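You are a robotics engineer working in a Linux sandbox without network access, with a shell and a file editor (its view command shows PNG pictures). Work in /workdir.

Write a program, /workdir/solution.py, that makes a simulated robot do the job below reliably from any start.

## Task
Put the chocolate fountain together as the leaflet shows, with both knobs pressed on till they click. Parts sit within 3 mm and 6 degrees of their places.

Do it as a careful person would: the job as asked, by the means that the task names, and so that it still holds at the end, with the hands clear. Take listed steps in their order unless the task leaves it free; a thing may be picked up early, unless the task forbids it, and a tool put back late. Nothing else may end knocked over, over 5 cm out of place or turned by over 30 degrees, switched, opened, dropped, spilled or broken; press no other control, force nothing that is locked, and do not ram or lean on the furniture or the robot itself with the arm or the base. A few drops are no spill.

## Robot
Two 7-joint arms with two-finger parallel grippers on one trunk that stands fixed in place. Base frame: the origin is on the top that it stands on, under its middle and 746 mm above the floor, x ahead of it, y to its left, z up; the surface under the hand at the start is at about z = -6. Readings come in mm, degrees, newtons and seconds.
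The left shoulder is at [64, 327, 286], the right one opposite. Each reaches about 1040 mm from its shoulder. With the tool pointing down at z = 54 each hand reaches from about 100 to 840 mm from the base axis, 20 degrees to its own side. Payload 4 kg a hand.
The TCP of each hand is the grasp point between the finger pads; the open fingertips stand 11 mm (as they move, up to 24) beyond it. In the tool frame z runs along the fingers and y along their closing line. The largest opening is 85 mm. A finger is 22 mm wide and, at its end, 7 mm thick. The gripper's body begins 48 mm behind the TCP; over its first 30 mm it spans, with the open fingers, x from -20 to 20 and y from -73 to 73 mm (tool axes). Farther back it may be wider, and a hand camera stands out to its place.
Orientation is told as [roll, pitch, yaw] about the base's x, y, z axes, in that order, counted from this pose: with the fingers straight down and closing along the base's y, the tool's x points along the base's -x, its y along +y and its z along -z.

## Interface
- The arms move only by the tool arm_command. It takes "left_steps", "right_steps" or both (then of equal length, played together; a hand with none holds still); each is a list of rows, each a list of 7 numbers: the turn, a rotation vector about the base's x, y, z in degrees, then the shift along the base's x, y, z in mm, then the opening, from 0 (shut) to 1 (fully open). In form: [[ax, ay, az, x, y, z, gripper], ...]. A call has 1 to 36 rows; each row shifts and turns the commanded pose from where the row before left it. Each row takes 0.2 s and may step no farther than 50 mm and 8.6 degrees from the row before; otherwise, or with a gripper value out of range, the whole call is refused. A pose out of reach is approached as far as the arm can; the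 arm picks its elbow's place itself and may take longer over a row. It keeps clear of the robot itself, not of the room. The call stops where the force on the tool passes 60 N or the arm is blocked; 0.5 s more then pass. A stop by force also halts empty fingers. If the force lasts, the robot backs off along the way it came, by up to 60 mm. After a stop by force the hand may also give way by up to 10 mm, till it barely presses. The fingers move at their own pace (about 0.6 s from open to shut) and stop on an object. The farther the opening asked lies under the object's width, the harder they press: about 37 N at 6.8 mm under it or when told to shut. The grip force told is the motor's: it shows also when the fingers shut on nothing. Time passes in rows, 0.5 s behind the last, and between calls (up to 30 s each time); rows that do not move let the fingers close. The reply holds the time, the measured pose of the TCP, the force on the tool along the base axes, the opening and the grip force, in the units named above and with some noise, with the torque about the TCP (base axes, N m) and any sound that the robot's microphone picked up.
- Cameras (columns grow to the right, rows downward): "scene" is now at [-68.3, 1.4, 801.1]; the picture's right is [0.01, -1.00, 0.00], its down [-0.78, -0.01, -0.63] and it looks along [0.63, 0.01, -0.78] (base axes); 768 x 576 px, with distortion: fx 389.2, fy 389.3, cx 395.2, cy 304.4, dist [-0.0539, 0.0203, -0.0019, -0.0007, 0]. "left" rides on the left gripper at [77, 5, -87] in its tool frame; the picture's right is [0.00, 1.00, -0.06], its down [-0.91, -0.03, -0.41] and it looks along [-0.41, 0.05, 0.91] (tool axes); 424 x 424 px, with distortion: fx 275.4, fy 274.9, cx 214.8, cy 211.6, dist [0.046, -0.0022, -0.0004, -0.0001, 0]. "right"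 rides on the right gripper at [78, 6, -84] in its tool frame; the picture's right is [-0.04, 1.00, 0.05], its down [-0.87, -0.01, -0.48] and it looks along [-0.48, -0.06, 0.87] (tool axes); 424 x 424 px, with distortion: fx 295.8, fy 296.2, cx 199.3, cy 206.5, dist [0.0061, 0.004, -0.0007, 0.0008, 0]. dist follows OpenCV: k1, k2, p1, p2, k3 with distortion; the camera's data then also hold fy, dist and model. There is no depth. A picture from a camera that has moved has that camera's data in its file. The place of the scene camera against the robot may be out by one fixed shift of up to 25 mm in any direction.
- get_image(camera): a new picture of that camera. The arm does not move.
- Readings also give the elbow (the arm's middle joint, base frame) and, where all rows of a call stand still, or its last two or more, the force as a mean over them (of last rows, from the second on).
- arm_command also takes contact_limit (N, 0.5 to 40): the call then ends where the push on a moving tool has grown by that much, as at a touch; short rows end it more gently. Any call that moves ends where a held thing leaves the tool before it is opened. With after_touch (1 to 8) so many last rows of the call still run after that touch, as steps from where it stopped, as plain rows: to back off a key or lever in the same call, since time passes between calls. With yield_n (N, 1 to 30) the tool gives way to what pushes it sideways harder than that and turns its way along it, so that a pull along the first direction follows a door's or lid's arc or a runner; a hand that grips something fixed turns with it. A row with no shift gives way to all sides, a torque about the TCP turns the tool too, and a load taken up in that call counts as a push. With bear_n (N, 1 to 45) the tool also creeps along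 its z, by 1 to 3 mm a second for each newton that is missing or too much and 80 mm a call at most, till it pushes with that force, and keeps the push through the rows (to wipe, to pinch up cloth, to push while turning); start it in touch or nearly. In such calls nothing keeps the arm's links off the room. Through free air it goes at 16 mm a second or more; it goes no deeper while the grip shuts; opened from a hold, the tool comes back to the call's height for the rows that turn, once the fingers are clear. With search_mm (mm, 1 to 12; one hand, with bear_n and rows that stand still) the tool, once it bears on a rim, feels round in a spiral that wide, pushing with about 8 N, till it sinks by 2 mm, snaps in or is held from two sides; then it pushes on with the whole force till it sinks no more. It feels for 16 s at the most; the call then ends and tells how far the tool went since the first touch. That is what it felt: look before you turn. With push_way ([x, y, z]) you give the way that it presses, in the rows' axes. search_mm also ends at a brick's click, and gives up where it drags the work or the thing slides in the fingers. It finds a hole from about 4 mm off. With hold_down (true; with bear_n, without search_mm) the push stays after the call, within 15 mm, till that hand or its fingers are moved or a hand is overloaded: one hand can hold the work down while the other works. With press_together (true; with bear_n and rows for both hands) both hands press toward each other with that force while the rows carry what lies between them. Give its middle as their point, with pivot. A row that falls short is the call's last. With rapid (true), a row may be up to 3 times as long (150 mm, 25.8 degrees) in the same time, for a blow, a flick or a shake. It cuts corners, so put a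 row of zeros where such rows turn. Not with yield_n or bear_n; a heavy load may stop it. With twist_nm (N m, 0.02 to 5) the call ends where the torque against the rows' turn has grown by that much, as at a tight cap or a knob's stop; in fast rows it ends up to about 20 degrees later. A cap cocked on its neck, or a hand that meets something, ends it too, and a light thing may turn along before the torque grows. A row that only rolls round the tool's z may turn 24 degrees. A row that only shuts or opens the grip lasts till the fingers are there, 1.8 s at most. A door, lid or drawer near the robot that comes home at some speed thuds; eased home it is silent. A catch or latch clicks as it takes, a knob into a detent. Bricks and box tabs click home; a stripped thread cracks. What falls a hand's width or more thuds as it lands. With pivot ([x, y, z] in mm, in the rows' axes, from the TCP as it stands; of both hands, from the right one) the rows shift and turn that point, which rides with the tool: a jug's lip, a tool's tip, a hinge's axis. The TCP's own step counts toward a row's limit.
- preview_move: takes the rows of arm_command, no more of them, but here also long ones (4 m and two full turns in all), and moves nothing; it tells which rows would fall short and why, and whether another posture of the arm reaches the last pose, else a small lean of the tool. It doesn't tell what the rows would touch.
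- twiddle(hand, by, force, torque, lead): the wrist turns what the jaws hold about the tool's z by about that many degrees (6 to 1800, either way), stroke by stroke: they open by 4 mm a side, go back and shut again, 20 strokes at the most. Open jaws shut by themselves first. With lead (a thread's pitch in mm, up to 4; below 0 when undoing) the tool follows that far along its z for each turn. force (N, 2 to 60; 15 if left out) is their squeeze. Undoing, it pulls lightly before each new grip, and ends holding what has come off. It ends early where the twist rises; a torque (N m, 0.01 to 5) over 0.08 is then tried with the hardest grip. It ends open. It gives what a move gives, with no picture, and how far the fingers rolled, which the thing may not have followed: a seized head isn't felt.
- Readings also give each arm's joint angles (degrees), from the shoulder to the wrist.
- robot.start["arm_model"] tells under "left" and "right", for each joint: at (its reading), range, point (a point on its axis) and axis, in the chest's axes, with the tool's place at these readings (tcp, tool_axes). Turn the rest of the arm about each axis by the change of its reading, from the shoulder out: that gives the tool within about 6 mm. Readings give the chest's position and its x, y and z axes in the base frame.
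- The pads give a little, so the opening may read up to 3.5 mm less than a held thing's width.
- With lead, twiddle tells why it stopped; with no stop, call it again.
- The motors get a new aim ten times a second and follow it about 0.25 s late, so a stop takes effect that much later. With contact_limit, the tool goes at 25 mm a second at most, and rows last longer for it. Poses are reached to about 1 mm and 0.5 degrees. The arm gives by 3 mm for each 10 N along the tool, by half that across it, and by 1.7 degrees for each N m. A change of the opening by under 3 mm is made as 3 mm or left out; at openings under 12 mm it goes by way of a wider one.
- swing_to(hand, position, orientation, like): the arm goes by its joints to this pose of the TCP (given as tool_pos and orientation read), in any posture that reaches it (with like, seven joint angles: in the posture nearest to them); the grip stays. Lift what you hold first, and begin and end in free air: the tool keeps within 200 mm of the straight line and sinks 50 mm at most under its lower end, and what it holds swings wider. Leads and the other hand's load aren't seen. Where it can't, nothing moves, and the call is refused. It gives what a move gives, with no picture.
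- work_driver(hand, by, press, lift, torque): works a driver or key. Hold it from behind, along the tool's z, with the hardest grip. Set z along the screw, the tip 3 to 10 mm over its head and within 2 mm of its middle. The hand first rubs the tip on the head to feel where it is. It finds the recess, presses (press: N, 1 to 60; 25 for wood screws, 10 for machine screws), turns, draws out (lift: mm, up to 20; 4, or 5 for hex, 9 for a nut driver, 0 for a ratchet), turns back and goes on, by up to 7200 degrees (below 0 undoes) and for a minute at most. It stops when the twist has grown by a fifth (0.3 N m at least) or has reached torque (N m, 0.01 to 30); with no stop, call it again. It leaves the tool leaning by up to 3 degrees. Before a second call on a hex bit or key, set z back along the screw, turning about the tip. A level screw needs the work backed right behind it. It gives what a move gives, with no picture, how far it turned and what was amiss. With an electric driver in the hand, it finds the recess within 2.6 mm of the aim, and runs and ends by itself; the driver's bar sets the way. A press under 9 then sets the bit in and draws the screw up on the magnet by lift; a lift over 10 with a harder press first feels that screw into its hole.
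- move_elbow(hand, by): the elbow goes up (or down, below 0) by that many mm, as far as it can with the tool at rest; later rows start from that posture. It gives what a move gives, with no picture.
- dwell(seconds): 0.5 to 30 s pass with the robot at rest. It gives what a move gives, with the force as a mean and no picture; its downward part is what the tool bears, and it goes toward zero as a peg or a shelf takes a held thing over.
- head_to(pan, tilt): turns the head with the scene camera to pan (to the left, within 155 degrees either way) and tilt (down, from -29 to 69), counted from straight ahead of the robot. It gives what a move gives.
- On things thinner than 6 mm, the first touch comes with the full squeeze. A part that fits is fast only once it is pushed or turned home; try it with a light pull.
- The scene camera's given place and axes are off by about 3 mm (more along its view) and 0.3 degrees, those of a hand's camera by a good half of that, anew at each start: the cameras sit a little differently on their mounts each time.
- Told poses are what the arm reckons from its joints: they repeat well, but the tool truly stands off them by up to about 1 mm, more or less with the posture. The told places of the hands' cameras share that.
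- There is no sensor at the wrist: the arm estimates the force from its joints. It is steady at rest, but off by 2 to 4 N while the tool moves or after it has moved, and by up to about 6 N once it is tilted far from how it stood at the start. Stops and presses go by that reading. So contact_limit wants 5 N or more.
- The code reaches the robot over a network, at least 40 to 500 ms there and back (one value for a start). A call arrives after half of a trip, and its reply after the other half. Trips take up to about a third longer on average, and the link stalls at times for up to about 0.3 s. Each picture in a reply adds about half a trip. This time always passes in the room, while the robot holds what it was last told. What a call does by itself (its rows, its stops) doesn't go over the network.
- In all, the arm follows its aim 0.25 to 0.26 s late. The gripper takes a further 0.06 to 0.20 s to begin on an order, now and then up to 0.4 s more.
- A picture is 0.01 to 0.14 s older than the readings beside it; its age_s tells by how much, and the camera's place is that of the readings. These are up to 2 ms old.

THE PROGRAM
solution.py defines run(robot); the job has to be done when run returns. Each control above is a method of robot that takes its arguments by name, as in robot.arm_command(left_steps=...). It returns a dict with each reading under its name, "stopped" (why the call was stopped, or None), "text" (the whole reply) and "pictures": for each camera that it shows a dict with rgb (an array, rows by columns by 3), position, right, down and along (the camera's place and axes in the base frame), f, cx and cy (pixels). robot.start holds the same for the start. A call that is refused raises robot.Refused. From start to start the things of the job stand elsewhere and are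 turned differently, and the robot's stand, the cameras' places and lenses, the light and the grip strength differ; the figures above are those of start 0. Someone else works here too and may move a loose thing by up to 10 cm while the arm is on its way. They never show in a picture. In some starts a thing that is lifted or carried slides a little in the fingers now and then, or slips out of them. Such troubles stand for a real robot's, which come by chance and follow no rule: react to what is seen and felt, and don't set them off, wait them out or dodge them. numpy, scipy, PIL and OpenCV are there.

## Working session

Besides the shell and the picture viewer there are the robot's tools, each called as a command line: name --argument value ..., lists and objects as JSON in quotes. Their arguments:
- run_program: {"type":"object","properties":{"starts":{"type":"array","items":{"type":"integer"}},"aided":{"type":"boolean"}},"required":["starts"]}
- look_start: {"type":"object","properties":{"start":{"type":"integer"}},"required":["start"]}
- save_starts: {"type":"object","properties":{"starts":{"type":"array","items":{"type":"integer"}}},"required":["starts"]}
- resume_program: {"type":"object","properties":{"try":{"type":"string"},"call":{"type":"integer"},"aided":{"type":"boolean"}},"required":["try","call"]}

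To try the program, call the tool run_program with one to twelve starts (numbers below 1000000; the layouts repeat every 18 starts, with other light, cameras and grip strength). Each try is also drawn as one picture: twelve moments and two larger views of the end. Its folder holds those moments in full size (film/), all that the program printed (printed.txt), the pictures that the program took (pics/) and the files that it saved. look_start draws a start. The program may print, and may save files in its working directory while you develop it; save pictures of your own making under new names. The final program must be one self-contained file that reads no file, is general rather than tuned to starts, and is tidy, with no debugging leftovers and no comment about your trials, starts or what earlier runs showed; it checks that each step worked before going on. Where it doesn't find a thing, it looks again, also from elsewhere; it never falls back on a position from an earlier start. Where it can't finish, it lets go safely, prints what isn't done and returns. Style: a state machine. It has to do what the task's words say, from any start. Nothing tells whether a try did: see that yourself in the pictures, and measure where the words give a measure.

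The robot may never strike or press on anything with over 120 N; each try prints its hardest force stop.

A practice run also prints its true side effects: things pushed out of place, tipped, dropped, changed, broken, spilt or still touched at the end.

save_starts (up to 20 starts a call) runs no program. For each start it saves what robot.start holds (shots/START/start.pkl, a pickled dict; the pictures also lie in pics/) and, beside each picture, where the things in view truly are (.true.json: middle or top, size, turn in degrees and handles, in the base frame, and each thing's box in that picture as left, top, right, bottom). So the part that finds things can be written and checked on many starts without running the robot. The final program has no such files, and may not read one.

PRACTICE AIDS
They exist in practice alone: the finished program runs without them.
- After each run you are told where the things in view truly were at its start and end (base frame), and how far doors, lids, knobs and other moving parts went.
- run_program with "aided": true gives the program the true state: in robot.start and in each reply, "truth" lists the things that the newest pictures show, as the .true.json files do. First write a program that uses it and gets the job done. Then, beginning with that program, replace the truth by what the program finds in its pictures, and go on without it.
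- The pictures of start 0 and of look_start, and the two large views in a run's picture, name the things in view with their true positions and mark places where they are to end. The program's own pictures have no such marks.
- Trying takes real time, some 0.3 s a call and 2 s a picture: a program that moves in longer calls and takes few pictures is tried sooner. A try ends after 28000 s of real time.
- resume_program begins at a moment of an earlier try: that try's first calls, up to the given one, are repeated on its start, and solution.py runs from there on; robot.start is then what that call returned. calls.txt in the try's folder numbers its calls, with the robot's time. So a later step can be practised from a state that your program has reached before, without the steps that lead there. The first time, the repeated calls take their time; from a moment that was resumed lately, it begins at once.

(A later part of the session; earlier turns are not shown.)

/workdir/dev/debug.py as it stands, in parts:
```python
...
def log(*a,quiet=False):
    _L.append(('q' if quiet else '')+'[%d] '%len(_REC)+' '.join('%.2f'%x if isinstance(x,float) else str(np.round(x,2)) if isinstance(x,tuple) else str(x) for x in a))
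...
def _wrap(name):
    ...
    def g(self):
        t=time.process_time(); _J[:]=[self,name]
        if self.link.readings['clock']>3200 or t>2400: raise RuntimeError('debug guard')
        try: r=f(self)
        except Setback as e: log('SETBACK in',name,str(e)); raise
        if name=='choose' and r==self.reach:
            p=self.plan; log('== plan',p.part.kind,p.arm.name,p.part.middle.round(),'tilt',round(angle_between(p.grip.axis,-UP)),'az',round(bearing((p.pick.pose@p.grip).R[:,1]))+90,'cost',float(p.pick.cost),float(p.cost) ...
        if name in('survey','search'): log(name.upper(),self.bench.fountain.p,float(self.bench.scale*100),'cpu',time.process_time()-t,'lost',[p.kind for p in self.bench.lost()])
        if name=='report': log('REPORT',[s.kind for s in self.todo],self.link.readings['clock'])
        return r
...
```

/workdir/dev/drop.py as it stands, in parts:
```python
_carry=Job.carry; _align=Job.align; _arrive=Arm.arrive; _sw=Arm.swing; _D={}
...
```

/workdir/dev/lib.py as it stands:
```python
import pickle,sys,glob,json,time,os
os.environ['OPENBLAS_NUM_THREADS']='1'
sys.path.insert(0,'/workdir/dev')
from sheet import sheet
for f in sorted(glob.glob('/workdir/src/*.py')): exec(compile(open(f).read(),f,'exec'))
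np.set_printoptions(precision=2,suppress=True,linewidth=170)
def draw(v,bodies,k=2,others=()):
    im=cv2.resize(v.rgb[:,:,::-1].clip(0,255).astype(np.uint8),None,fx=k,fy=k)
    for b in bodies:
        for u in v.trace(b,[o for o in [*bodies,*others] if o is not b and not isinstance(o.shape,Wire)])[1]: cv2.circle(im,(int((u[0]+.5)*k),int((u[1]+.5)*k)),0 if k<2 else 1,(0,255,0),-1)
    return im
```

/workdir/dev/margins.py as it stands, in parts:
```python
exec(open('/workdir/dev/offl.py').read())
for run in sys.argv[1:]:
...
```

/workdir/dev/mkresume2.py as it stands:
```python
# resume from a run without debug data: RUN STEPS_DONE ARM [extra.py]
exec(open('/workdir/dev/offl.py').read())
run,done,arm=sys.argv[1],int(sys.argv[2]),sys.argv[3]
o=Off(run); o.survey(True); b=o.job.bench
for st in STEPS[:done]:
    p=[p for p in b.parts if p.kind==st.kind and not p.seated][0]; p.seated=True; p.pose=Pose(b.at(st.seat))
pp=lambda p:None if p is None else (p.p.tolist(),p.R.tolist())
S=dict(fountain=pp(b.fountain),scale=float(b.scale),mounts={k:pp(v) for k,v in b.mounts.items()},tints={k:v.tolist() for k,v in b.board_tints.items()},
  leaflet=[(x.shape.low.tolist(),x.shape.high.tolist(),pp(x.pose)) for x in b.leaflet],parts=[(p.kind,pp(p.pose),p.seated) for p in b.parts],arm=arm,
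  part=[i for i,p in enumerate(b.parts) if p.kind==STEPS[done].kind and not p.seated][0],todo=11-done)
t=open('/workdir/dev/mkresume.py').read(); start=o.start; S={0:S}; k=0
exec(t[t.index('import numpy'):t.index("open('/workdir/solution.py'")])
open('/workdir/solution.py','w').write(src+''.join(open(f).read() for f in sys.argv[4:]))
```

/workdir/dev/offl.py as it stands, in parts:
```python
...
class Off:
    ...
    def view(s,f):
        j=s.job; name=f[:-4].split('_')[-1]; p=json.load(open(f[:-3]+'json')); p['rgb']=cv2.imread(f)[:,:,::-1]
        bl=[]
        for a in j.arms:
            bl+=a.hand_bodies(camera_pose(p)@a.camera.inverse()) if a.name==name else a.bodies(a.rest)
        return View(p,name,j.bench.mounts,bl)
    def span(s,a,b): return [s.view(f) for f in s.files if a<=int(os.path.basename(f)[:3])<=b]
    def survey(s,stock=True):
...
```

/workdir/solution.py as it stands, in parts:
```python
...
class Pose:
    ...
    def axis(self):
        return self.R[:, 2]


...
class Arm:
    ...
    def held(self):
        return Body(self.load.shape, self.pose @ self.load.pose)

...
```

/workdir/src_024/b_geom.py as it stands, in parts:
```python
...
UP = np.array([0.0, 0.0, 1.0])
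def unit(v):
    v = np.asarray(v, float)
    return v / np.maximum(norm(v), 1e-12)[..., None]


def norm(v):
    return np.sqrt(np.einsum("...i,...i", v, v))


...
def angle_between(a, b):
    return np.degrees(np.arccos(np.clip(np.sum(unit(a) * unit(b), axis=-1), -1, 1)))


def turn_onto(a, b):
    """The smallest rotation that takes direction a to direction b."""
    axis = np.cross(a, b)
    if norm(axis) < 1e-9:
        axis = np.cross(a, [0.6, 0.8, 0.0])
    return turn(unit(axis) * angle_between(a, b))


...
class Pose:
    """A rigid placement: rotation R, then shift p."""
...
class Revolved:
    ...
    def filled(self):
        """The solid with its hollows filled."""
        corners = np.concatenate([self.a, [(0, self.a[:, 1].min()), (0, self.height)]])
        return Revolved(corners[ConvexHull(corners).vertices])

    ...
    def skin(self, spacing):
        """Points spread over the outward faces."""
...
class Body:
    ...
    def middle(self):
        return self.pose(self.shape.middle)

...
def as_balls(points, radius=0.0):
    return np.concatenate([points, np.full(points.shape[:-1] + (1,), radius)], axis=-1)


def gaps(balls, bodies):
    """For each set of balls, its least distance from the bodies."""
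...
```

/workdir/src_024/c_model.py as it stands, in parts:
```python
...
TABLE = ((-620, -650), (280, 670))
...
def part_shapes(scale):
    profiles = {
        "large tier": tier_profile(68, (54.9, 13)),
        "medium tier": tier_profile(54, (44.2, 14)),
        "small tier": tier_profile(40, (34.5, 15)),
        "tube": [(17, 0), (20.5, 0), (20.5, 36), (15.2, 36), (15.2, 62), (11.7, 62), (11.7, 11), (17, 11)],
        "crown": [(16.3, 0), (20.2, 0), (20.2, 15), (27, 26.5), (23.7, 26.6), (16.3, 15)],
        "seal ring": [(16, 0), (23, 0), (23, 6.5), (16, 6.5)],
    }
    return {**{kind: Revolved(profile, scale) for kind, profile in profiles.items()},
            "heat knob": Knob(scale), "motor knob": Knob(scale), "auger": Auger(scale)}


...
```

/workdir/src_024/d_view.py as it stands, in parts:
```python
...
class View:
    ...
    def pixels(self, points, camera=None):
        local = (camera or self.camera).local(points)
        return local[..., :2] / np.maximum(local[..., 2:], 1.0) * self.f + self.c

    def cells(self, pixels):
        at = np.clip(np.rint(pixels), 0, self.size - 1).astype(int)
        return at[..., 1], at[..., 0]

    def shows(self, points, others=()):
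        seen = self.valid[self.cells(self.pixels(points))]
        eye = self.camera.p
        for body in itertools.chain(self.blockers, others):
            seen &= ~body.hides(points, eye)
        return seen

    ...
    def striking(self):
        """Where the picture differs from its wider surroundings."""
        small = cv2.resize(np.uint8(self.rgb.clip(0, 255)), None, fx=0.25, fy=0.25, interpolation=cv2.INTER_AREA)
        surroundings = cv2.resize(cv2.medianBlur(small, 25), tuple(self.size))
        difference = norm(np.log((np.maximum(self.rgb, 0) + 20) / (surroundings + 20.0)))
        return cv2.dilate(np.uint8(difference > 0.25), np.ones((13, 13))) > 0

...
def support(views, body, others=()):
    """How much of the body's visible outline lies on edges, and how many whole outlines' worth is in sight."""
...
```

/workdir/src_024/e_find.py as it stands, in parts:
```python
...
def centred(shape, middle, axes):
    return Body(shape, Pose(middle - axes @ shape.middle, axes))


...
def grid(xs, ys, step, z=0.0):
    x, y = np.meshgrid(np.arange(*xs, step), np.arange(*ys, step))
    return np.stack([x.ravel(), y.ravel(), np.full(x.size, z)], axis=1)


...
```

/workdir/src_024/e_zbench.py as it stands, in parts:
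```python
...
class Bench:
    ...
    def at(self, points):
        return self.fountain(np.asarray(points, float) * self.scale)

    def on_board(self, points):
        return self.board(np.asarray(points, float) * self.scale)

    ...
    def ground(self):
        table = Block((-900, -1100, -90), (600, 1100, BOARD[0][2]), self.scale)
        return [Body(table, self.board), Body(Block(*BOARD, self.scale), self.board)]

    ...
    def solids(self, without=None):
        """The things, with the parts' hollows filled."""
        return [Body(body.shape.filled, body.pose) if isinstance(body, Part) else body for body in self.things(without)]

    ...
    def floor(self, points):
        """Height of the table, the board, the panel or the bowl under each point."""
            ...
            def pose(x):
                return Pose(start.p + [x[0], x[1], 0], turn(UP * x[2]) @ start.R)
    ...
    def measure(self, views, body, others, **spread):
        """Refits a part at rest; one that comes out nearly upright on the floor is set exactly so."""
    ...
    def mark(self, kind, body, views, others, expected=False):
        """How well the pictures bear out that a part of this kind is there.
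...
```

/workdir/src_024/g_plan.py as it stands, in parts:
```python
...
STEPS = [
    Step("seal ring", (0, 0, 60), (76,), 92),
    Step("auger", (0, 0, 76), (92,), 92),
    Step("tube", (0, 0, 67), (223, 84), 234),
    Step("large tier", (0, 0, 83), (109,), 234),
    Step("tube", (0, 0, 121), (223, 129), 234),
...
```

```bash
cd /workdir && cat > dev/t128b.py <<'E'
exec(open('/workdir/dev/offl.py').read())
import resource,time,cProfile,pstats
o=Off('038_start128'); o.survey(True); j=o.job; b=j.bench
for st in STEPS[:3]:
    c=[p for p in b.parts if p.kind==st.kind and not p.seated]
    p=min(c,key=lambda p:norm(p.middle-[690,97,36])); p.seated=True; p.pose=Pose(b.at(st.seat))
j.todo=j.todo[3:]
t=[p for p in b.parts if p.kind=='large tier'][0]; last=t.middle; t.pose=None
pp=lambda p:None if p is None else (p.p,p.R)
pickle.dump(dict(fountain=pp(b.fountain),scale=b.scale,mounts={k:pp(v) for k,v in b.mounts.items()},tints=b.board_tints,leaflet=[(x.shape.low,x.shape.high,pp(x.pose)) for x in b.leaflet],parts=[(p.kind,pp(p.pose),p.seated) for p in b.parts]),open('/tmp/b128.pkl','wb'))
others=b.solids(t)
ax=unit(np.array([508,-149,0.])-[529,-24,0])
for a,c in((205,220),(223,229),(231,290)):
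    V=o.span(a,c)
    for tilt in (60,66,72,78,84):
        body=centred(t.shape,np.array([508,-149,70.]),turn_onto(UP,UP*np.cos(np.radians(tilt))+ax*np.sin(np.radians(tilt))))
        near=[v for v in V if v.shows(body.middle[None],others)[0]]
        r=b.measure(near,body,others); m=b.mark(t.kind,r,near,others)
        r2=b.measure(near,r,others)
        print(a,tilt,len(near),r.middle,'%.1f %.2f'%(angle_between(r.pose.axis,UP),m),'again %.2f'%b.mark(t.kind,r2,near,others),np.array([support([v],r2,others)[0] for v in near]),gaps(as_balls(r2.pose(t.shape.skin(8))),others+b.ground()))
places=b.on_board(grid(*zip(*TABLE),3.5)); print(len(places))
spots = np.c_[places[:, :2], b.floor(places) + 19]
votes = [view.shows(spots, others) * (view.striking[view.cells(view.pixels(spots))] - 0.5) for view in V]
print((np.sum(votes,axis=0)>0).sum(), len(t.shape.filled.skin(14)))
E
time python3 dev/t128b.py; cat dev/margins.py dev/marks.py | head -70
```

```text
205 60 5 [ 507.75 -149.13   69.74] 54.3 0.56 again 0.56 [0.58 0.66 0.52 0.6  0.53] -1.8533791027087982
205 66 5 [ 507.67 -148.84   70.86] 60.2 0.34 again 0.56 [0.58 0.67 0.52 0.58 0.53] -1.931826959102251
205 72 5 [ 507.65 -148.86   68.36] 72.5 0.15 again 0.15 [0.18 0.23 0.1  0.11 0.18] -6.653344640286975
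205 78 5 [ 507.78 -150.47   69.93] 76.9 0.15 again 0.15 [0.09 0.25 0.15 0.1  0.19] -5.811072301434504
205 84 5 [ 507.48 -150.05   69.43] 81.1 0.14 again 0.15 [0.14 0.24 0.14 0.1  0.15] -5.207827955818783
223 60 4 [ 507.76 -149.26   69.79] 54.3 0.56 again 0.56 [0.57 0.56 0.7  0.52] -1.841361822846869
223 66 4 [ 507.66 -149.37   71.06] 61.3 0.27 again 0.47 [0.5  0.4  0.58 0.48] -1.8249686476878875
223 72 4 [ 507.46 -149.23   72.66] 70.8 0.17 again 0.18 [0.18 0.14 0.27 0.18] -2.1179016803082193
223 78 4 [ 507.07 -149.65   71.54] 75.4 0.15 again 0.17 [0.14 0.13 0.24 0.22] -1.902657608327642
223 84 4 [ 507.35 -148.97   67.38] 84.7 0.11 again 0.12 [0.12 0.11 0.18 0.1 ] -6.55856621042629
231 60 5 [ 507.59 -149.24   69.33] 54.5 0.53 again 0.54 [0.58 0.54 0.5  0.63 0.52] -2.390291794861054
231 66 5 [ 507.82 -148.65   70.9 ] 64.0 0.26 again 0.27 [0.25 0.25 0.19 0.41 0.31] -3.227026568767433
231 72 5 [ 508.05 -148.77   71.01] 68.8 0.18 again 0.22 [0.21 0.19 0.19 0.33 0.22] -3.911400763056809
231 78 5 [ 508.29 -148.45   72.51] 77.0 0.14 again 0.14 [0.07 0.1  0.09 0.24 0.19] -3.1728871656877806
231 84 5 [ 508.9  -149.35   66.19] 84.7 0.13 again 0.14 [0.17 0.1  0.12 0.24 0.09] -6.754325045645033
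97524
70716 198
exec(open('/workdir/dev/offl.py').read())
for run in sys.argv[1:]:
    M={}
    old=Bench.locate
    def loc(self,part,views,places,poses,best,old=old):
        p=part.pose; r=old(self,part,views,places,poses,best)
        if part.pose is not p: M[part]=(r-least_mark(part.kind),poses.__name__[0])
        return r
    Bench.locate=loc
    o=Off(run); o.survey(); Bench.locate=old
    print(run,' '.join('%s %s'%(p.kind[:3],'%.2f%s'%M[p] if p in M else 'LOST') for p in o.job.bench.parts),flush=True)
import re,glob,sys,collections,numpy as np
D=collections.defaultdict(list)
for f in sorted(sum([glob.glob(f'/workdir/runs/{a}/log.txt') for a in sys.argv[1:]],[])):
    kind=None; s=f.split('start')[-1].split('/')[0]
    for l in open(f):
        m=re.match(r'q?\[(\d+)\] (.*)',l)
        if not m: continue
        i,t=m.groups()
        if t.startswith('== plan'): kind=re.match(r'== plan (.*?) (left|right)',t).group(1)
        elif t.startswith('look'): D['look',kind].append((float(t.split()[1]),s,i))
        elif t.startswith('held ring'): D['held',kind].append((float(t.split()[2]),s,i))
        elif t.startswith('held') or t.startswith('over'):
            D[t[:4],kind].append((max(map(float,re.search(r'\[(.*?)\]',t).group(1).split())),s,i))
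for k in sorted(D):
    v=sorted(D[k]); print(k,len(v),'med',v[len(v)//2][0],' '.join('%.2f(%s/%s)'%x for x in v[:7]))
real	0m51.033s
user	0m50.826s
sys	0m0.272s
```

```bash
cd /workdir && sleep 45; cat /tmp/a.txt; cat dev/drop.py; cat dev/mkresume.py
```

```text
[ 508. -149.   69.] [(0.54, [508.0, -149.0, 69.0]), (0.3, [658.0, 220.0, 72.0]), (0.27, [670.0, 260.0, 60.0]), (0.25, [511.0, -129.0, 52.0])]
all rss 344 peak 540 MB  cpu 326
(np.float64(4.148033331679885), 'right', np.float64(59.999999999999986))
plan rss 345 peak 540 MB  cpu 327


_carry=Job.carry; _align=Job.align; _arrive=Arm.arrive; _sw=Arm.swing; _D={}
def _drop(arm):
    w=arm.opening; r=arm.link.robot; log('DROPTEST',_J[0].part.kind,arm.pose.p,arm.pose.p-_J[0].seat.pose.p)
    r.arm_command(**{arm.name+'_steps':[[0,0,0,0,0,0,min(85,arm.width+14)/85]]*3}); r.arm_command(**{arm.name+'_steps':[[0,0,0,0,0,0,w/85]]*2})
def carry(self):
    if not _D:
        g=np.random.default_rng(int(abs(self.link.robot.start['pictures']['scene']['f'])*1000)); _D['steps']={int(s):float(g.choice([0,40,60,80,110,140])) for s in g.choice(11,3,replace=False)}; log('DROPTEST plan',_D['steps'])
    _D['at']=_D['steps'].pop(11-len(self.todo),None)
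    return _carry(self)
def align(self):
    if _D.get('at') is not None: _D['at']=None; _drop(self.arm)
    return _align(self)
def swing(self,start,end):
    if _D.get('at') and self.load:
        way=np.linspace(start,end,60); near=norm((self.forward(way)[2]-_J[0].seat.pose.p)[:,:2])<_D['at']
        if near.any() and 0<near.argmax()<58:
            _D['at']=None; _sw(self,start,way[near.argmax()]); _drop(self); self.hold(1); start=way[near.argmax()]
    return _sw(self,start,end)
Job.carry=carry; Job.align=align; Arm.swing=swing
import sys,pickle,base64,glob
run,call=sys.argv[1],int(sys.argv[2])
S=pickle.load(open(f'/workdir/runs/{run}/snap.pkl','rb'))
start,R=pickle.load(open(f'/workdir/runs/{run}/rec.pkl','rb'))
k=max(i for i in S if i<=call)
import numpy as np
def plain(x):
    if isinstance(x,np.ndarray): return x.tolist()
    if isinstance(x,np.generic): return x.item()
    if isinstance(x,dict): return {a:plain(b) for a,b in x.items()}
    if isinstance(x,(list,tuple)): return [plain(b) for b in x]
    return x
extra={n:plain(start[n]) for n in start if n in('arm_model','chest position','chest axes')}
src=''.join(open(f).read() for f in sorted(glob.glob('/workdir/src/*.py')))+open('/workdir/dev/debug.py').read()
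src+=f'''
_S={plain(S[k])!r}
_X={extra!r}
def _P(p): return None if p is None else Pose(p[0],np.array(p[1]))
_init=Link.__init__
def _li(self,robot):
    _init(self,robot)
    for k,v in _X.items(): self.readings.setdefault(k,v)
    self.readings.setdefault('pictures',{{}})
Link.__init__=_li
def overview(self):
    b=self.bench; b.fountain=b.board=_P(_S['fountain']); b.scale=_S['scale']; b.mounts.update({{k:_P(v) for k,v in _S['mounts'].items()}})
    b.board_tints={{k:np.array(v) for k,v in _S['tints'].items()}}; b.leaflet=[Body(Block(l,h),_P(p)) for l,h,p in _S['leaflet']]
    sh=part_shapes(b.scale)
    for k,p,s in _S['parts']:
        q=Part(k,sh[k]); q.pose=_P(p); q.seated=s; b.parts.append(q)
    self.todo=self.todo[11-_S['todo']:]; self.unseen=[]; self.arm=self.arms[_S['arm']=='right']
    held=b.parts[_S['part']]; held.pose=None; self.last_seen=self.arm.pose.p
    for a in self.arms: a.opening=a.width; a.set_opening(OPEN)
    _J[:]=[self,'overview']
    return self.choose
Job.overview=overview
'''
open('/workdir/solution.py','w').write(src)
print(k,S[k]['state'],S[k]['todo'])
```

```bash
cd /workdir && sed -i "s/>3200 or t>2400/>6000 or t>4000/" dev/debug.py && python3 - <<'E'
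s=open('/workdir/dev/drop.py').read()
a=s.index('    if not _D:'); b=s.index('    return _carry(self)')
s=s[:a]+'''    if not _D:
        g=np.random.default_rng(int(abs(self.bench.fountain.p[0])*1000)); _D['steps']={s:[float(g.choice([70,90,110,130,150])) for _ in range(_N)] for s in _WHICH}; log('DROPTEST plan',_D['steps'])
    l=_D['steps'].get(11-len(self.todo)); _D['at']=None
    if l and self.arm.held.pose.axis[2]>0.9:
        _D['at']=l.pop(); self.setbacks=0
'''+s[b:]
open('/workdir/dev/drop2.py','w').write(s)
E
printf '\n_WHICH=(5,7); _N=1\n' > /tmp/w.py && python3 dev/mkresume2.py 038_start128 3 right dev/drop2.py /tmp/w.py && python3 -c "import solution" && tail -32 solution.py | cut -c1-200
```

```text
        q=Part(k,sh[k]); q.pose=_P(p); q.seated=s; b.parts.append(q)
    self.todo=self.todo[11-_S['todo']:]; self.unseen=[]; self.arm=self.arms[_S['arm']=='right']
    held=b.parts[_S['part']]; held.pose=None; self.last_seen=self.arm.pose.p
    for a in self.arms: a.opening=a.width; a.set_opening(OPEN)
    _J[:]=[self,'overview']
    return self.choose
Job.overview=overview


_carry=Job.carry; _align=Job.align; _arrive=Arm.arrive; _sw=Arm.swing; _D={}
def _drop(arm):
    w=arm.opening; r=arm.link.robot; log('DROPTEST',_J[0].part.kind,arm.pose.p,arm.pose.p-_J[0].seat.pose.p)
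    r.arm_command(**{arm.name+'_steps':[[0,0,0,0,0,0,min(85,arm.width+14)/85]]*3}); r.arm_command(**{arm.name+'_steps':[[0,0,0,0,0,0,w/85]]*2})
def carry(self):
    if not _D:
        g=np.random.default_rng(int(abs(self.bench.fountain.p[0])*1000)); _D['steps']={s:[float(g.choice([70,90,110,130,150])) for _ in range(_N)] for s in _WHICH}; log('DROPTEST plan',_D['steps'])
    l=_D['steps'].get(11-len(self.todo)); _D['at']=None
    if l and self.arm.held.pose.axis[2]>0.9:
        _D['at']=l.pop(); self.setbacks=0
    return _carry(self)
def align(self):
    if _D.get('at') is not None: _D['at']=None; _drop(self.arm)
    return _align(self)
def swing(self,start,end):
    if _D.get('at') and self.load:
        way=np.linspace(start,end,60); near=norm((self.forward(way)[2]-_J[0].seat.pose.p)[:,:2])<_D['at']
        if near.any() and 0<near.argmax()<58:
            _D['at']=None; _sw(self,start,way[near.argmax()]); _drop(self); self.hold(1); start=way[near.argmax()]
    return _sw(self,start,end)
Job.carry=carry; Job.align=align; Arm.swing=swing

_WHICH=(5,7); _N=1
```

resume_program --try "038_start128" --call 169

```text
start 128: the program ran to its end; ended at 2036 s after 552 calls; force stops 0; side effects: fountain small on the floor; picture: runs/040_start128/film.png
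truly, at the start (base frame, mm): seal ring middle [683.0, 378.0, 9.0]; auger middle [431.0, 199.0, 84.0], turned -170.0 degrees; tower tube middle [690.0, 97.0, 36.0], turned -100.0 degrees; large fountain tier middle [473.0, -247.0, 25.0], turned -52.0 degrees; tower tube middle [428.0, 345.0, 36.0], turned 89.0 degrees; medium fountain tier middle [650.0, -342.0, 25.0], turned -122.0 degrees; tower tube middle [596.0, 250.0, 36.0], turned -177.0 degrees; small fountain tier middle [721.0, -205.0, 20.0], turned -153.0 degrees; fountain crown middle [432.0, -407.0, 19.0], turned 99.0 degrees; heat knob middle [491.0, 316.0, 15.0], turned -28.0 degrees; motor knob middle [612.0, 395.0, 15.0], turned -133.0 degrees; chocolate fountain leaflet middle [257.0, -18.0, 125.0], turned 86.0 degrees; chocolate fountain base middle [529.0, 12.0, 51.0], turned 90.0 degrees; fountain work board middle [549.0, -15.0, 7.0], turned 90.0 degrees
truly, at the end (base frame, mm): tower tube middle [530.0, -25.0, 103.0], turned -119.0 degrees; large fountain tier middle [530.0, -25.0, 107.0], turned 13.0 degrees; tower tube middle [531.0, -25.0, 210.0], turned -43.0 degrees; medium fountain tier middle [529.0, -25.0, 161.0], turned -93.0 degrees; tower tube middle [530.0, -25.0, 157.0], turned 135.0 degrees; fountain crown middle [432.0, -407.0, 19.0], turned 99.0 degrees; heat knob middle [491.0, 316.0, 15.0], turned -28.0 degrees; motor knob middle [612.0, 395.0, 15.0], turned -133.0 degrees
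Not done: small tier, crown, heat knob, motor knob (the small tier is nowhere to be seen, or cannot be taken).
```

```bash
cd /workdir; grep -E 'DROPTEST|SETBACK|== plan|SEARCH|hunch|locate|REPORT|STOP' runs/040_start128/log.txt | cut -c1-190 | head -70
```

```text
q[12] locate large tier upright_poses 0.48 None None
q[12] locate large tier fallen_poses 0.48 None None
q[12] locate large tier propped_poses 0.58 [ 507.71 -149.36   69.23] 54.44
[12] SEARCH [529.81 -25.22   5.79] 99.33 cpu 32.54 lost []
[12] == plan large tier right [ 508. -149.   69.] tilt 60 az 255 cost 0.20 4.15 cpu 1.35 clock 465.40
[22] DROPTEST plan {5: [110.0], 7: [90.0]}
[42] == plan tube left [596. 250.  37.] tilt 45 az 90 cost 0.32 3.11 cpu 2.17 clock 565.60
[83] == plan medium tier right [ 650. -342.   25.] tilt 45 az 90 cost 0.32 3.12 cpu 0.99 clock 661.70
[99] DROPTEST medium tier [ 593.  -111.4  293.5] [ 63.19 -86.18 151.63]
[102] SETBACK in carry the part has left the right hand
q[121] locate medium tier upright_poses 0.44 None None
q[121] locate small tier upright_poses 0.42 None None
q[121] locate medium tier fallen_poses 0.44 None None
q[121] locate small tier fallen_poses 0.42 None None
q[121] locate medium tier propped_poses 0.44 None None
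q[121] locate small tier propped_poses 0.64 [ 759.23 -210.47   10.75] 0.00
[121] SEARCH [529.81 -25.22   5.79] 99.33 cpu 62.00 lost ['medium tier']
q[194] locate medium tier upright_poses 0.55 [ 700.01 -278.93   24.66] 0.00
[194] SEARCH [529.81 -25.22   5.79] 99.33 cpu 17.42 lost []
[194] == plan medium tier right [ 700. -279.   25.] tilt 45 az -80 cost 0.33 3.11 cpu 0.94 clock 969.70
[223] == plan tube left [428. 346.  37.] tilt 15 az 130 cost 0.25 2.25 cpu 0.34 clock 1042.30
[262] == plan small tier right [ 760. -210.   11.] tilt 0 az 143 cost 0.66 1.31 cpu 0.17 clock 1133.90
[276] DROPTEST small tier [593.  -81.2 320.8] [ 63.19 -55.98 125.29]
[279] SETBACK in carry the part has left the right hand
q[303] locate small tier upright_poses 0.42 None None
q[303] locate small tier fallen_poses 0.42 None None
q[303] locate small tier propped_poses 0.42 None None
[303] SEARCH [529.81 -25.22   5.79] 99.33 cpu 35.68 lost ['small tier']
q[373] locate small tier upright_poses 0.42 None None
q[373] locate small tier fallen_poses 0.42 None None
q[373] locate small tier propped_poses 0.42 None None
[373] SEARCH [529.81 -25.22   5.79] 99.33 cpu 214.59 lost ['small tier']
[373] hunch [-82.15 637.28  34.68]
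q[383] locate small tier upright_poses 0.42 None None
q[383] locate small tier fallen_poses 0.42 None None
q[383] locate small tier propped_poses 0.42 None None
q[440] locate small tier upright_poses 0.42 None None
q[440] locate small tier fallen_poses 0.42 None None
q[440] locate small tier propped_poses 0.42 None None
[440] SEARCH [529.81 -25.22   5.79] 99.33 cpu 217.40 lost ['small tier']
q[489] locate small tier upright_poses 0.42 None None
q[489] locate small tier fallen_poses 0.42 None None
q[489] locate small tier propped_poses 0.42 None None
[489] SEARCH [529.81 -25.22   5.79] 99.33 cpu 253.89 lost ['small tier']
q[552] locate small tier upright_poses 0.42 None None
q[552] locate small tier fallen_poses 0.42 None None
q[552] locate small tier propped_poses 0.42 None None
[552] SEARCH [529.81 -25.22   5.79] 99.33 cpu 246.44 lost ['small tier']
[552] REPORT ['small tier', 'crown', 'heat knob', 'motor knob'] 2034.50
```

View /workdir/runs/040_start128/film.png

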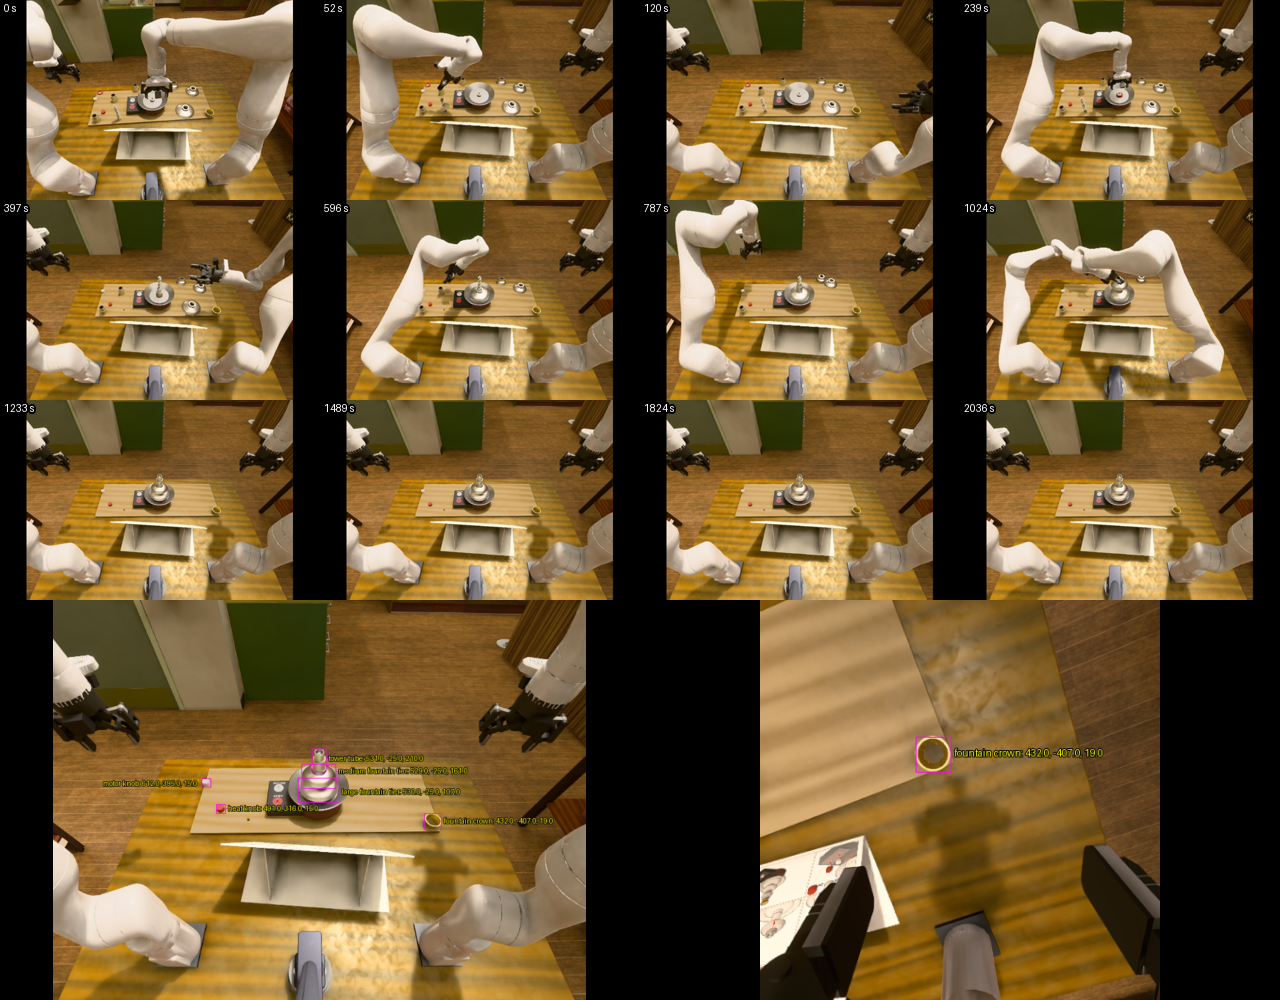

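```bash
cd /workdir && bash dev/clean.sh && rm -rf src_025 && cp -r src src_025 && cp solution.py final_025.py && diff final_024.py final_025.py; (python3 dev/margins.py 038_start124 038_start125 038_start126 038_start127 038_start128 > /tmp/m1.txt 2>&1 &); python3 dev/margins.py 038_start129 038_start130 038_start131 038_start132 038_start133; sleep 40; cat /tmp/m1.txt; cat dev/final.py; for d in runs/038_start*; do echo $d $(ls $d/pics | grep scene.png | tr '\n' ' '); done
```

```text
unused local outline {'eye'}
2109 lines; triple blanks 0
287a288
> FOOT_RADIUS = BOWL[1][0]
756a758,766
> def jiggled(views, body, others):
>     """The body shifted and tipped a little, to where it best matches the pictures."""
>     ways = [body.pose.R @ turn(tip) for tip in grid((-15, 16), (-15, 16), 5)]
>     middles = body.middle + np.concatenate([grid((-9, 10), (-9, 10), 3, z) for z in range(-9, 10, 3)])
>     scores = sweep(views, body.shape, ways, middles, others)
>     i, j = np.unravel_index(scores.argmax(), scores.shape)
>     return centred(body.shape, middles[j], ways[i])
> 
> 
803c813
<         """Height of the table, the board, the panel or the bowl under each point."""
---
>         """Height of the table, the board, the panel or the bowl under each point; the bowl's brim overhangs."""
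809c819,820
<         height = np.where(radius < rim[0], np.interp(radius, *zip(bottom, rim)), height)
---
>         in_bowl = radius < np.where(local[:, 2] > rim[1], rim[0], FOOT_RADIUS)
>         height[in_bowl] = np.interp(radius[in_bowl], *zip(bottom, rim))
811a823,827
>     def levels(self, places):
>         """The places as spots on the board's level or over the bowl; round the bowl's brim as both."""
>         local = self.fountain.local(places) * [1, 1, 0] / self.scale
>         return self.at(np.concatenate([local[norm(local) > FOOT_RADIUS], local[norm(local) < 110] + 100 * UP]))
> 
898,899c914,917
<             points = (row[:, None] + skin @ axes.T).reshape(-1, 3)
<             row[:, 2] += (self.floor(points) - points[:, 2]).reshape(len(row), len(skin)).max(axis=1)
---
>             offsets = skin @ axes.T
>             for batch in np.array_split(row, len(row) // 100 + 1):
>                 floors = self.floor((batch[:, None] + offsets * [1, 1, 0]).reshape(-1, 3))
>                 batch[:, 2] = (floors.reshape(-1, len(skin)) - offsets[:, 2]).max(axis=1)
911c929
<         return [self.resting(shape, places, [tilt, 180 - tilt], step) for tilt in tilts]
---
>         return (self.resting(shape, places, [tilt, 180 - tilt], step) for tilt in tilts)
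944c962
<         marks, self.glimpses = {part: least_mark(part.kind) for part in self.lost()}, []
---
>         places, marks, self.glimpses = self.levels(places), {part: least_mark(part.kind) for part in self.lost()}, []
993a1012,1013
>                 if poses == self.propped_poses and "tier" in part.kind:
>                     body = jiggled(near, body, others)
038_start129 lar 0.27u med 0.15u sma 0.27u tub 0.21u tub 0.14u tub 0.16f cro 0.13u sea 0.39u hea 0.33u mot 0.24u aug 0.19u
038_start130 lar 0.22u med 0.17u sma 0.26u tub 0.21u tub 0.21u tub 0.08u cro 0.11u sea 0.40u hea 0.22u mot 0.12f aug 0.18u
038_start131 lar 0.12u med 0.10u sma 0.27u tub 0.16u tub 0.13u tub 0.12f cro 0.04u sea 0.39u hea 0.30u mot 0.29u aug 0.17u
038_start132 lar 0.23u med 0.17u sma 0.25u tub 0.21u tub 0.17u tub 0.11u cro 0.16u sea 0.37u hea 0.30u mot 0.28u aug 0.19u
038_start133 lar 0.23u med 0.13u sma 0.24u tub 0.13u tub 0.12u tub 0.08u cro 0.10u sea 0.36u hea 0.27u mot 0.17u aug 0.13u
038_start124 lar 0.19u med 0.11u sma 0.14u tub 0.14u tub 0.14u tub 0.17f cro 0.15u sea 0.41u hea 0.27u mot 0.17u aug 0.18u
038_start125 lar 0.18u med 0.07u sma 0.20u tub 0.14u tub 0.08u tub 0.15f cro 0.12u sea 0.30u hea 0.22u mot 0.21u aug 0.12u
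038_start126 lar 0.19u med 0.20u sma 0.27u tub 0.11u tub 0.09u tub 0.09f cro 0.19u sea 0.30u hea 0.27u mot 0.14u aug 0.13u
import pickle,glob,numpy as np,sys
for d in sorted(glob.glob('/workdir/runs/'+sys.argv[1])):
    st,R=pickle.load(open(d+'/rec.pkl','rb')); S=pickle.load(open(d+'/snap.pkl','rb')); S=S[max(S)]; p,Rm=S['fountain']; s=S['scale']
    want={'seal ring':(0,0,63.25),'auger':(0,0,155),'tube1':(0,0,98),'large':(0,0,102),'tube2':(0,0,152),'medium':(0,0,156),'tube3':(0,0,206),'small':(0,0,210),'crown':(0,0,242.3),'heat':(-29.7,140,50),'motor':(29.7,140,50)}
    T={}
    for k,a,r in R:
        if isinstance(r,dict):
            for t in r.get('truth') or []:
                for n,w in want.items():
                    o=np.array(t['centre'])-p-Rm@np.array(w)*s
                    if n.rstrip('123') in t['name'] and np.linalg.norm(o)<12: T[n]=(o,t.get('tilt',0))
    print(d[-7:],' '.join(f"{n[:3]}{n[-1] if 'tube' in n else ''}:{np.hypot(*T[n][0][:2]):.1f}/{T[n][0][2]:.0f}/{T[n][1]:.0f}" if n in T else n+':-' for n in want))
runs/038_start124 000_scene.png 009_scene.png
runs/038_start125 000_scene.png 010_scene.png
runs/038_start126 000_scene.png 009_scene.png
runs/038_start127 000_scene.png 008_scene.png
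runs/038_start128 000_scene.png 010_scene.png 220_scene.png 229_scene.png 290_scene.png
runs/038_start129 000_scene.png 008_scene.png 310_scene.png
runs/038_start130 000_scene.png 011_scene.png
runs/038_start131 000_scene.png 009_scene.png
runs/038_start132 000_scene.png 009_scene.png 280_scene.png
runs/038_start133 000_scene.png 010_scene.png 141_scene.png
```

```bash
cd /workdir && sleep 60; cat /tmp/m1.txt | tail -2; pgrep -af margins; md5sum solution.py final_025.py
```

```text
038_start127 lar 0.17u med 0.12u sma 0.23u tub 0.14u tub 0.15f tub 0.10f cro 0.10u sea 0.35u hea 0.26u mot 0.16u aug 0.12u
038_start128 lar 0.25u med 0.16u sma 0.14u tub 0.21u tub 0.17u tub 0.12u cro 0.12u sea 0.34u hea 0.28u mot 0.18u aug 0.14u
b16537295f2559837610aea96dd8e900  solution.py
b16537295f2559837610aea96dd8e900  final_025.py
```

run_program --starts '[134,135,136,137,138,139]'

```text
start 134: the simulator could not run this start; take another

start 135: the simulator could not run this start; take another

start 136: the simulator could not run this start; take another

start 137: the simulator could not run this start; take another

start 138: the simulator could not run this start; take another

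start 139: the simulator could not run this start; take another
```

run_program --starts '[140,141,142,143,144,145]'

```text
start 140: the program ran to its end; ended at 1125 s after 560 calls; force stops 0; side effects: none; picture: runs/042_start140/film.png
truly, at the start (base frame, mm): seal ring middle [780.0, 9.0, 7.0]; auger middle [566.0, 162.0, 81.0], turned 139.0 degrees; tower tube middle [679.0, -105.0, 34.0], turned 178.0 degrees; large fountain tier middle [343.0, -154.0, 23.0], turned -35.0 degrees; tower tube middle [702.0, 306.0, 34.0], turned 36.0 degrees; medium fountain tier middle [347.0, -414.0, 23.0], turned -160.0 degrees; tower tube middle [730.0, 236.0, 34.0], turned -14.0 degrees; small fountain tier middle [577.0, -275.0, 19.0], turned -106.0 degrees; fountain crown middle [428.0, -295.0, 18.0], turned 62.0 degrees; heat knob middle [822.0, 140.0, 13.0], turned 124.0 degrees; motor knob middle [545.0, 171.0, 13.0], turned 19.0 degrees; chocolate fountain leaflet middle [341.0, 165.0, 128.0], turned 58.0 degrees; chocolate fountain base middle [532.0, -37.0, 49.0], turned 52.0 degrees; fountain work board middle [531.0, -69.0, 6.0], turned 52.0 degrees
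truly, at the end (base frame, mm): large fountain tier middle [509.0, -65.0, 103.0], turned -36.0 degrees; tower tube middle [510.0, -65.0, 202.0], turned 4.0 degrees; medium fountain tier middle [510.0, -66.0, 154.0], turned -58.0 degrees; small fountain tier middle [510.0, -65.0, 206.0], turned -75.0 degrees; fountain crown middle [510.0, -65.0, 237.0], turned 92.0 degrees; heat knob middle [571.0, 58.0, 52.0], turned 114.0 degrees; motor knob middle [616.0, 22.0, 52.0], turned 0.0 degrees; chocolate fountain leaflet middle [341.0, 165.0, 128.0], turned 58.0 degrees
The fountain is put together, and both knobs have clicked.

start 141: the program ran to its end; ended at 940 s after 468 calls; force stops 0; side effects: none; picture: runs/042_start141/film.png
truly, at the start (base frame, mm): seal ring middle [688.0, 214.0, 12.0]; auger middle [505.0, 228.0, 87.0], turned -25.0 degrees; tower tube middle [818.0, 275.0, 15.0], turned 90.0 degrees; large fountain tier middle [520.0, -251.0, 27.0], turned -106.0 degrees; tower tube middle [600.0, 216.0, 39.0], turned 6.0 degrees; medium fountain tier middle [663.0, -403.0, 27.0], turned 31.0 degrees; tower tube middle [612.0, 296.0, 39.0], turned 162.0 degrees; small fountain tier middle [686.0, -278.0, 27.0], turned -138.0 degrees; fountain crown middle [415.0, -282.0, 22.0], turned -127.0 degrees; heat knob middle [497.0, 349.0, 17.0], turned -162.0 degrees; motor knob middle [692.0, -133.0, 17.0], turned 1.0 degrees; chocolate fountain leaflet middle [319.0, 8.0, 120.0], turned 84.0 degrees; chocolate fountain base middle [564.0, -11.0, 54.0], turned 83.0 degrees; fountain work board middle [580.0, -40.0, 10.0], turned 83.0 degrees
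truly, at the end (base frame, mm): seal ring middle [563.0, -47.0, 72.0]; tower tube middle [560.0, -47.0, 213.0], turned 14.0 degrees; large fountain tier middle [559.0, -47.0, 110.0], turned -106.0 degrees; tower tube middle [559.0, -47.0, 160.0], turned 5.0 degrees; medium fountain tier middle [560.0, -47.0, 164.0], turned 81.0 degrees; small fountain tier middle [560.0, -47.0, 217.0], turned -118.0 degrees; fountain crown middle [560.0, -47.0, 250.0], turned -27.0 degrees; heat knob middle [547.0, 94.0, 58.0], turned 168.0 degrees; motor knob middle [606.0, 87.0, 58.0], turned 33.0 degrees
The fountain is put together, and both knobs have clicked.

start 142: the program ran to its end; ended at 937 s after 483 calls; force stops 0; side effects: none; picture: runs/042_start142/film.png
truly, at the start (base frame, mm): seal ring middle [677.0, 219.0, 14.0]; auger middle [516.0, 124.0, 85.0], turned -160.0 degrees; tower tube middle [575.0, 264.0, 40.0], turned 45.0 degrees; large fountain tier middle [522.0, -300.0, 29.0], turned 150.0 degrees; tower tube middle [529.0, 178.0, 40.0], turned 73.0 degrees; medium fountain tier middle [603.0, -491.0, 29.0], turned -49.0 degrees; tower tube middle [853.0, 180.0, 17.0], turned -81.0 degrees; small fountain tier middle [755.0, -365.0, 24.0], turned -125.0 degrees; fountain crown middle [631.0, -338.0, 24.0], turned -57.0 degrees; motor knob middle [756.0, 315.0, 6.0], turned -101.0 degrees; chocolate fountain leaflet middle [330.0, -127.0, 128.0], turned 90.0 degrees; chocolate fountain base middle [600.0, -73.0, 54.0], turned 84.0 degrees; fountain work board middle [616.0, -100.0, 12.0], turned 84.0 degrees
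truly, at the end (base frame, mm): large fountain tier middle [597.0, -108.0, 106.0], turned 149.0 degrees; medium fountain tier middle [597.0, -108.0, 156.0], turned -29.0 degrees; tower tube middle [598.0, -107.0, 203.0], turned 106.0 degrees; small fountain tier middle [598.0, -107.0, 207.0], turned -96.0 degrees; fountain crown middle [597.0, -108.0, 237.0], turned -38.0 degrees; heat knob middle [582.0, 25.0, 57.0], turned 37.0 degrees; motor knob middle [638.0, 19.0, 57.0], turned -131.0 degrees; chocolate fountain leaflet middle [330.0, -127.0, 128.0], turned 90.0 degrees
The fountain is put together, and both knobs have clicked.

start 143: the program ran to its end; ended at 915 s after 470 calls; force stops 0; side effects: none; picture: runs/042_start143/film.png
truly, at the start (base frame, mm): seal ring middle [559.0, 146.0, 8.0]; auger middle [520.0, 81.0, 79.0], turned -89.0 degrees; tower tube middle [600.0, 246.0, 34.0], turned 146.0 degrees; large fountain tier middle [543.0, -358.0, 22.0], turned 20.0 degrees; tower tube middle [802.0, 46.0, 10.0], turned -85.0 degrees; medium fountain tier middle [729.0, -420.0, 22.0], turned -156.0 degrees; tower tube middle [522.0, 283.0, 34.0], turned -157.0 degrees; small fountain tier middle [707.0, -285.0, 22.0], turned -39.0 degrees; fountain crown middle [559.0, -529.0, 4.0], turned 8.0 degrees; heat knob middle [716.0, -133.0, 13.0], turned 72.0 degrees; motor knob middle [608.0, 300.0, 0.0], turned -98.0 degrees; chocolate fountain leaflet middle [301.0, -93.0, 117.0], turned 94.0 degrees; chocolate fountain base middle [585.0, -85.0, 48.0], turned 89.0 degrees; fountain work board middle [603.0, -112.0, 6.0], turned 89.0 degrees
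truly, at the end (base frame, mm): large fountain tier middle [585.0, -120.0, 100.0], turned 29.0 degrees; tower tube middle [585.0, -121.0, 198.0], turned -115.0 degrees; medium fountain tier middle [585.0, -121.0, 151.0], turned -126.0 degrees; small fountain tier middle [585.0, -120.0, 202.0], turned -19.0 degrees; fountain crown middle [585.0, -120.0, 232.0], turned 49.0 degrees; heat knob middle [559.0, 12.0, 51.0], turned 122.0 degrees; motor knob middle [615.0, 10.0, 51.0], turned -128.0 degrees
The fountain is put together, and both knobs have clicked.

start 144: the program ran to its end; ended at 997 s after 465 calls; force stops 0; side effects: none; picture: runs/042_start144/film.png
truly, at the start (base frame, mm): seal ring middle [382.0, 368.0, 11.0]; auger middle [397.0, 221.0, 84.0], turned -156.0 degrees; tower tube middle [709.0, 238.0, 13.0], turned 91.0 degrees; large fountain tier middle [469.0, -183.0, 26.0], turned -5.0 degrees; tower tube middle [621.0, 152.0, 38.0], turned -125.0 degrees; medium fountain tier middle [644.0, -343.0, 26.0], turned 8.0 degrees; tower tube middle [562.0, 247.0, 38.0], turned 163.0 degrees; small fountain tier middle [668.0, -207.0, 26.0], turned -100.0 degrees; fountain crown middle [445.0, -362.0, 20.0], turned -30.0 degrees; motor knob middle [474.0, 351.0, 16.0], turned -122.0 degrees; chocolate fountain leaflet middle [238.0, 35.0, 131.0], turned 95.0 degrees; chocolate fountain base middle [509.0, 41.0, 52.0], turned 96.0 degrees; fountain work board middle [531.0, 16.0, 8.0], turned 96.0 degrees
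truly, at the end (base frame, mm): tower tube middle [513.0, 4.0, 208.0], turned 65.0 degrees; large fountain tier middle [512.0, 5.0, 107.0], turned -15.0 degrees; medium fountain tier middle [513.0, 5.0, 159.0], turned 39.0 degrees; small fountain tier middle [512.0, 5.0, 212.0], turned -70.0 degrees; fountain crown middle [512.0, 4.0, 244.0], turned 10.0 degrees; heat knob middle [470.0, 138.0, 56.0], turned 70.0 degrees; motor knob middle [529.0, 143.0, 56.0], turned -142.0 degrees
The fountain is put together, and both knobs have clicked.

start 145: the program ran to its end; ended at 996 s after 467 calls; force stops 0; side effects: none; picture: runs/042_start145/film.png
truly, at the start (base frame, mm): seal ring middle [600.0, 251.0, 8.0]; auger middle [479.0, 111.0, 82.0], turned 85.0 degrees; tower tube middle [711.0, 34.0, 35.0], turned 64.0 degrees; large fountain tier middle [485.0, -364.0, 23.0], turned -148.0 degrees; tower tube middle [761.0, -106.0, 11.0], turned -90.0 degrees; medium fountain tier middle [663.0, -444.0, 23.0], turned -46.0 degrees; tower tube middle [390.0, 169.0, 11.0], turned -98.0 degrees; small fountain tier middle [701.0, -236.0, 23.0], turned -119.0 degrees; fountain crown middle [488.0, -485.0, 18.0], turned -8.0 degrees; heat knob middle [711.0, 200.0, 14.0], turned -20.0 degrees; motor knob middle [696.0, 256.0, 14.0], turned 87.0 degrees; chocolate fountain base middle [546.0, -107.0, 50.0], turned 87.0 degrees; chocolate fountain leaflet middle [267.0, -161.0, 120.0], turned 89.0 degrees; fountain work board middle [564.0, -134.0, 6.0], turned 87.0 degrees
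truly, at the end (base frame, mm): large fountain tier middle [544.0, -143.0, 104.0], turned -148.0 degrees; tower tube middle [544.0, -143.0, 205.0], turned -96.0 degrees; medium fountain tier middle [544.0, -143.0, 157.0], turned -19.0 degrees; small fountain tier middle [545.0, -143.0, 209.0], turned -110.0 degrees; fountain crown middle [544.0, -143.0, 241.0], turned 32.0 degrees; heat knob middle [522.0, -6.0, 53.0], turned -40.0 degrees; motor knob middle [581.0, -9.0, 53.0], turned 58.0 degrees; chocolate fountain leaflet middle [267.0, -161.0, 120.0], turned 89.0 degrees
The fountain is put together, and both knobs have clicked.
```

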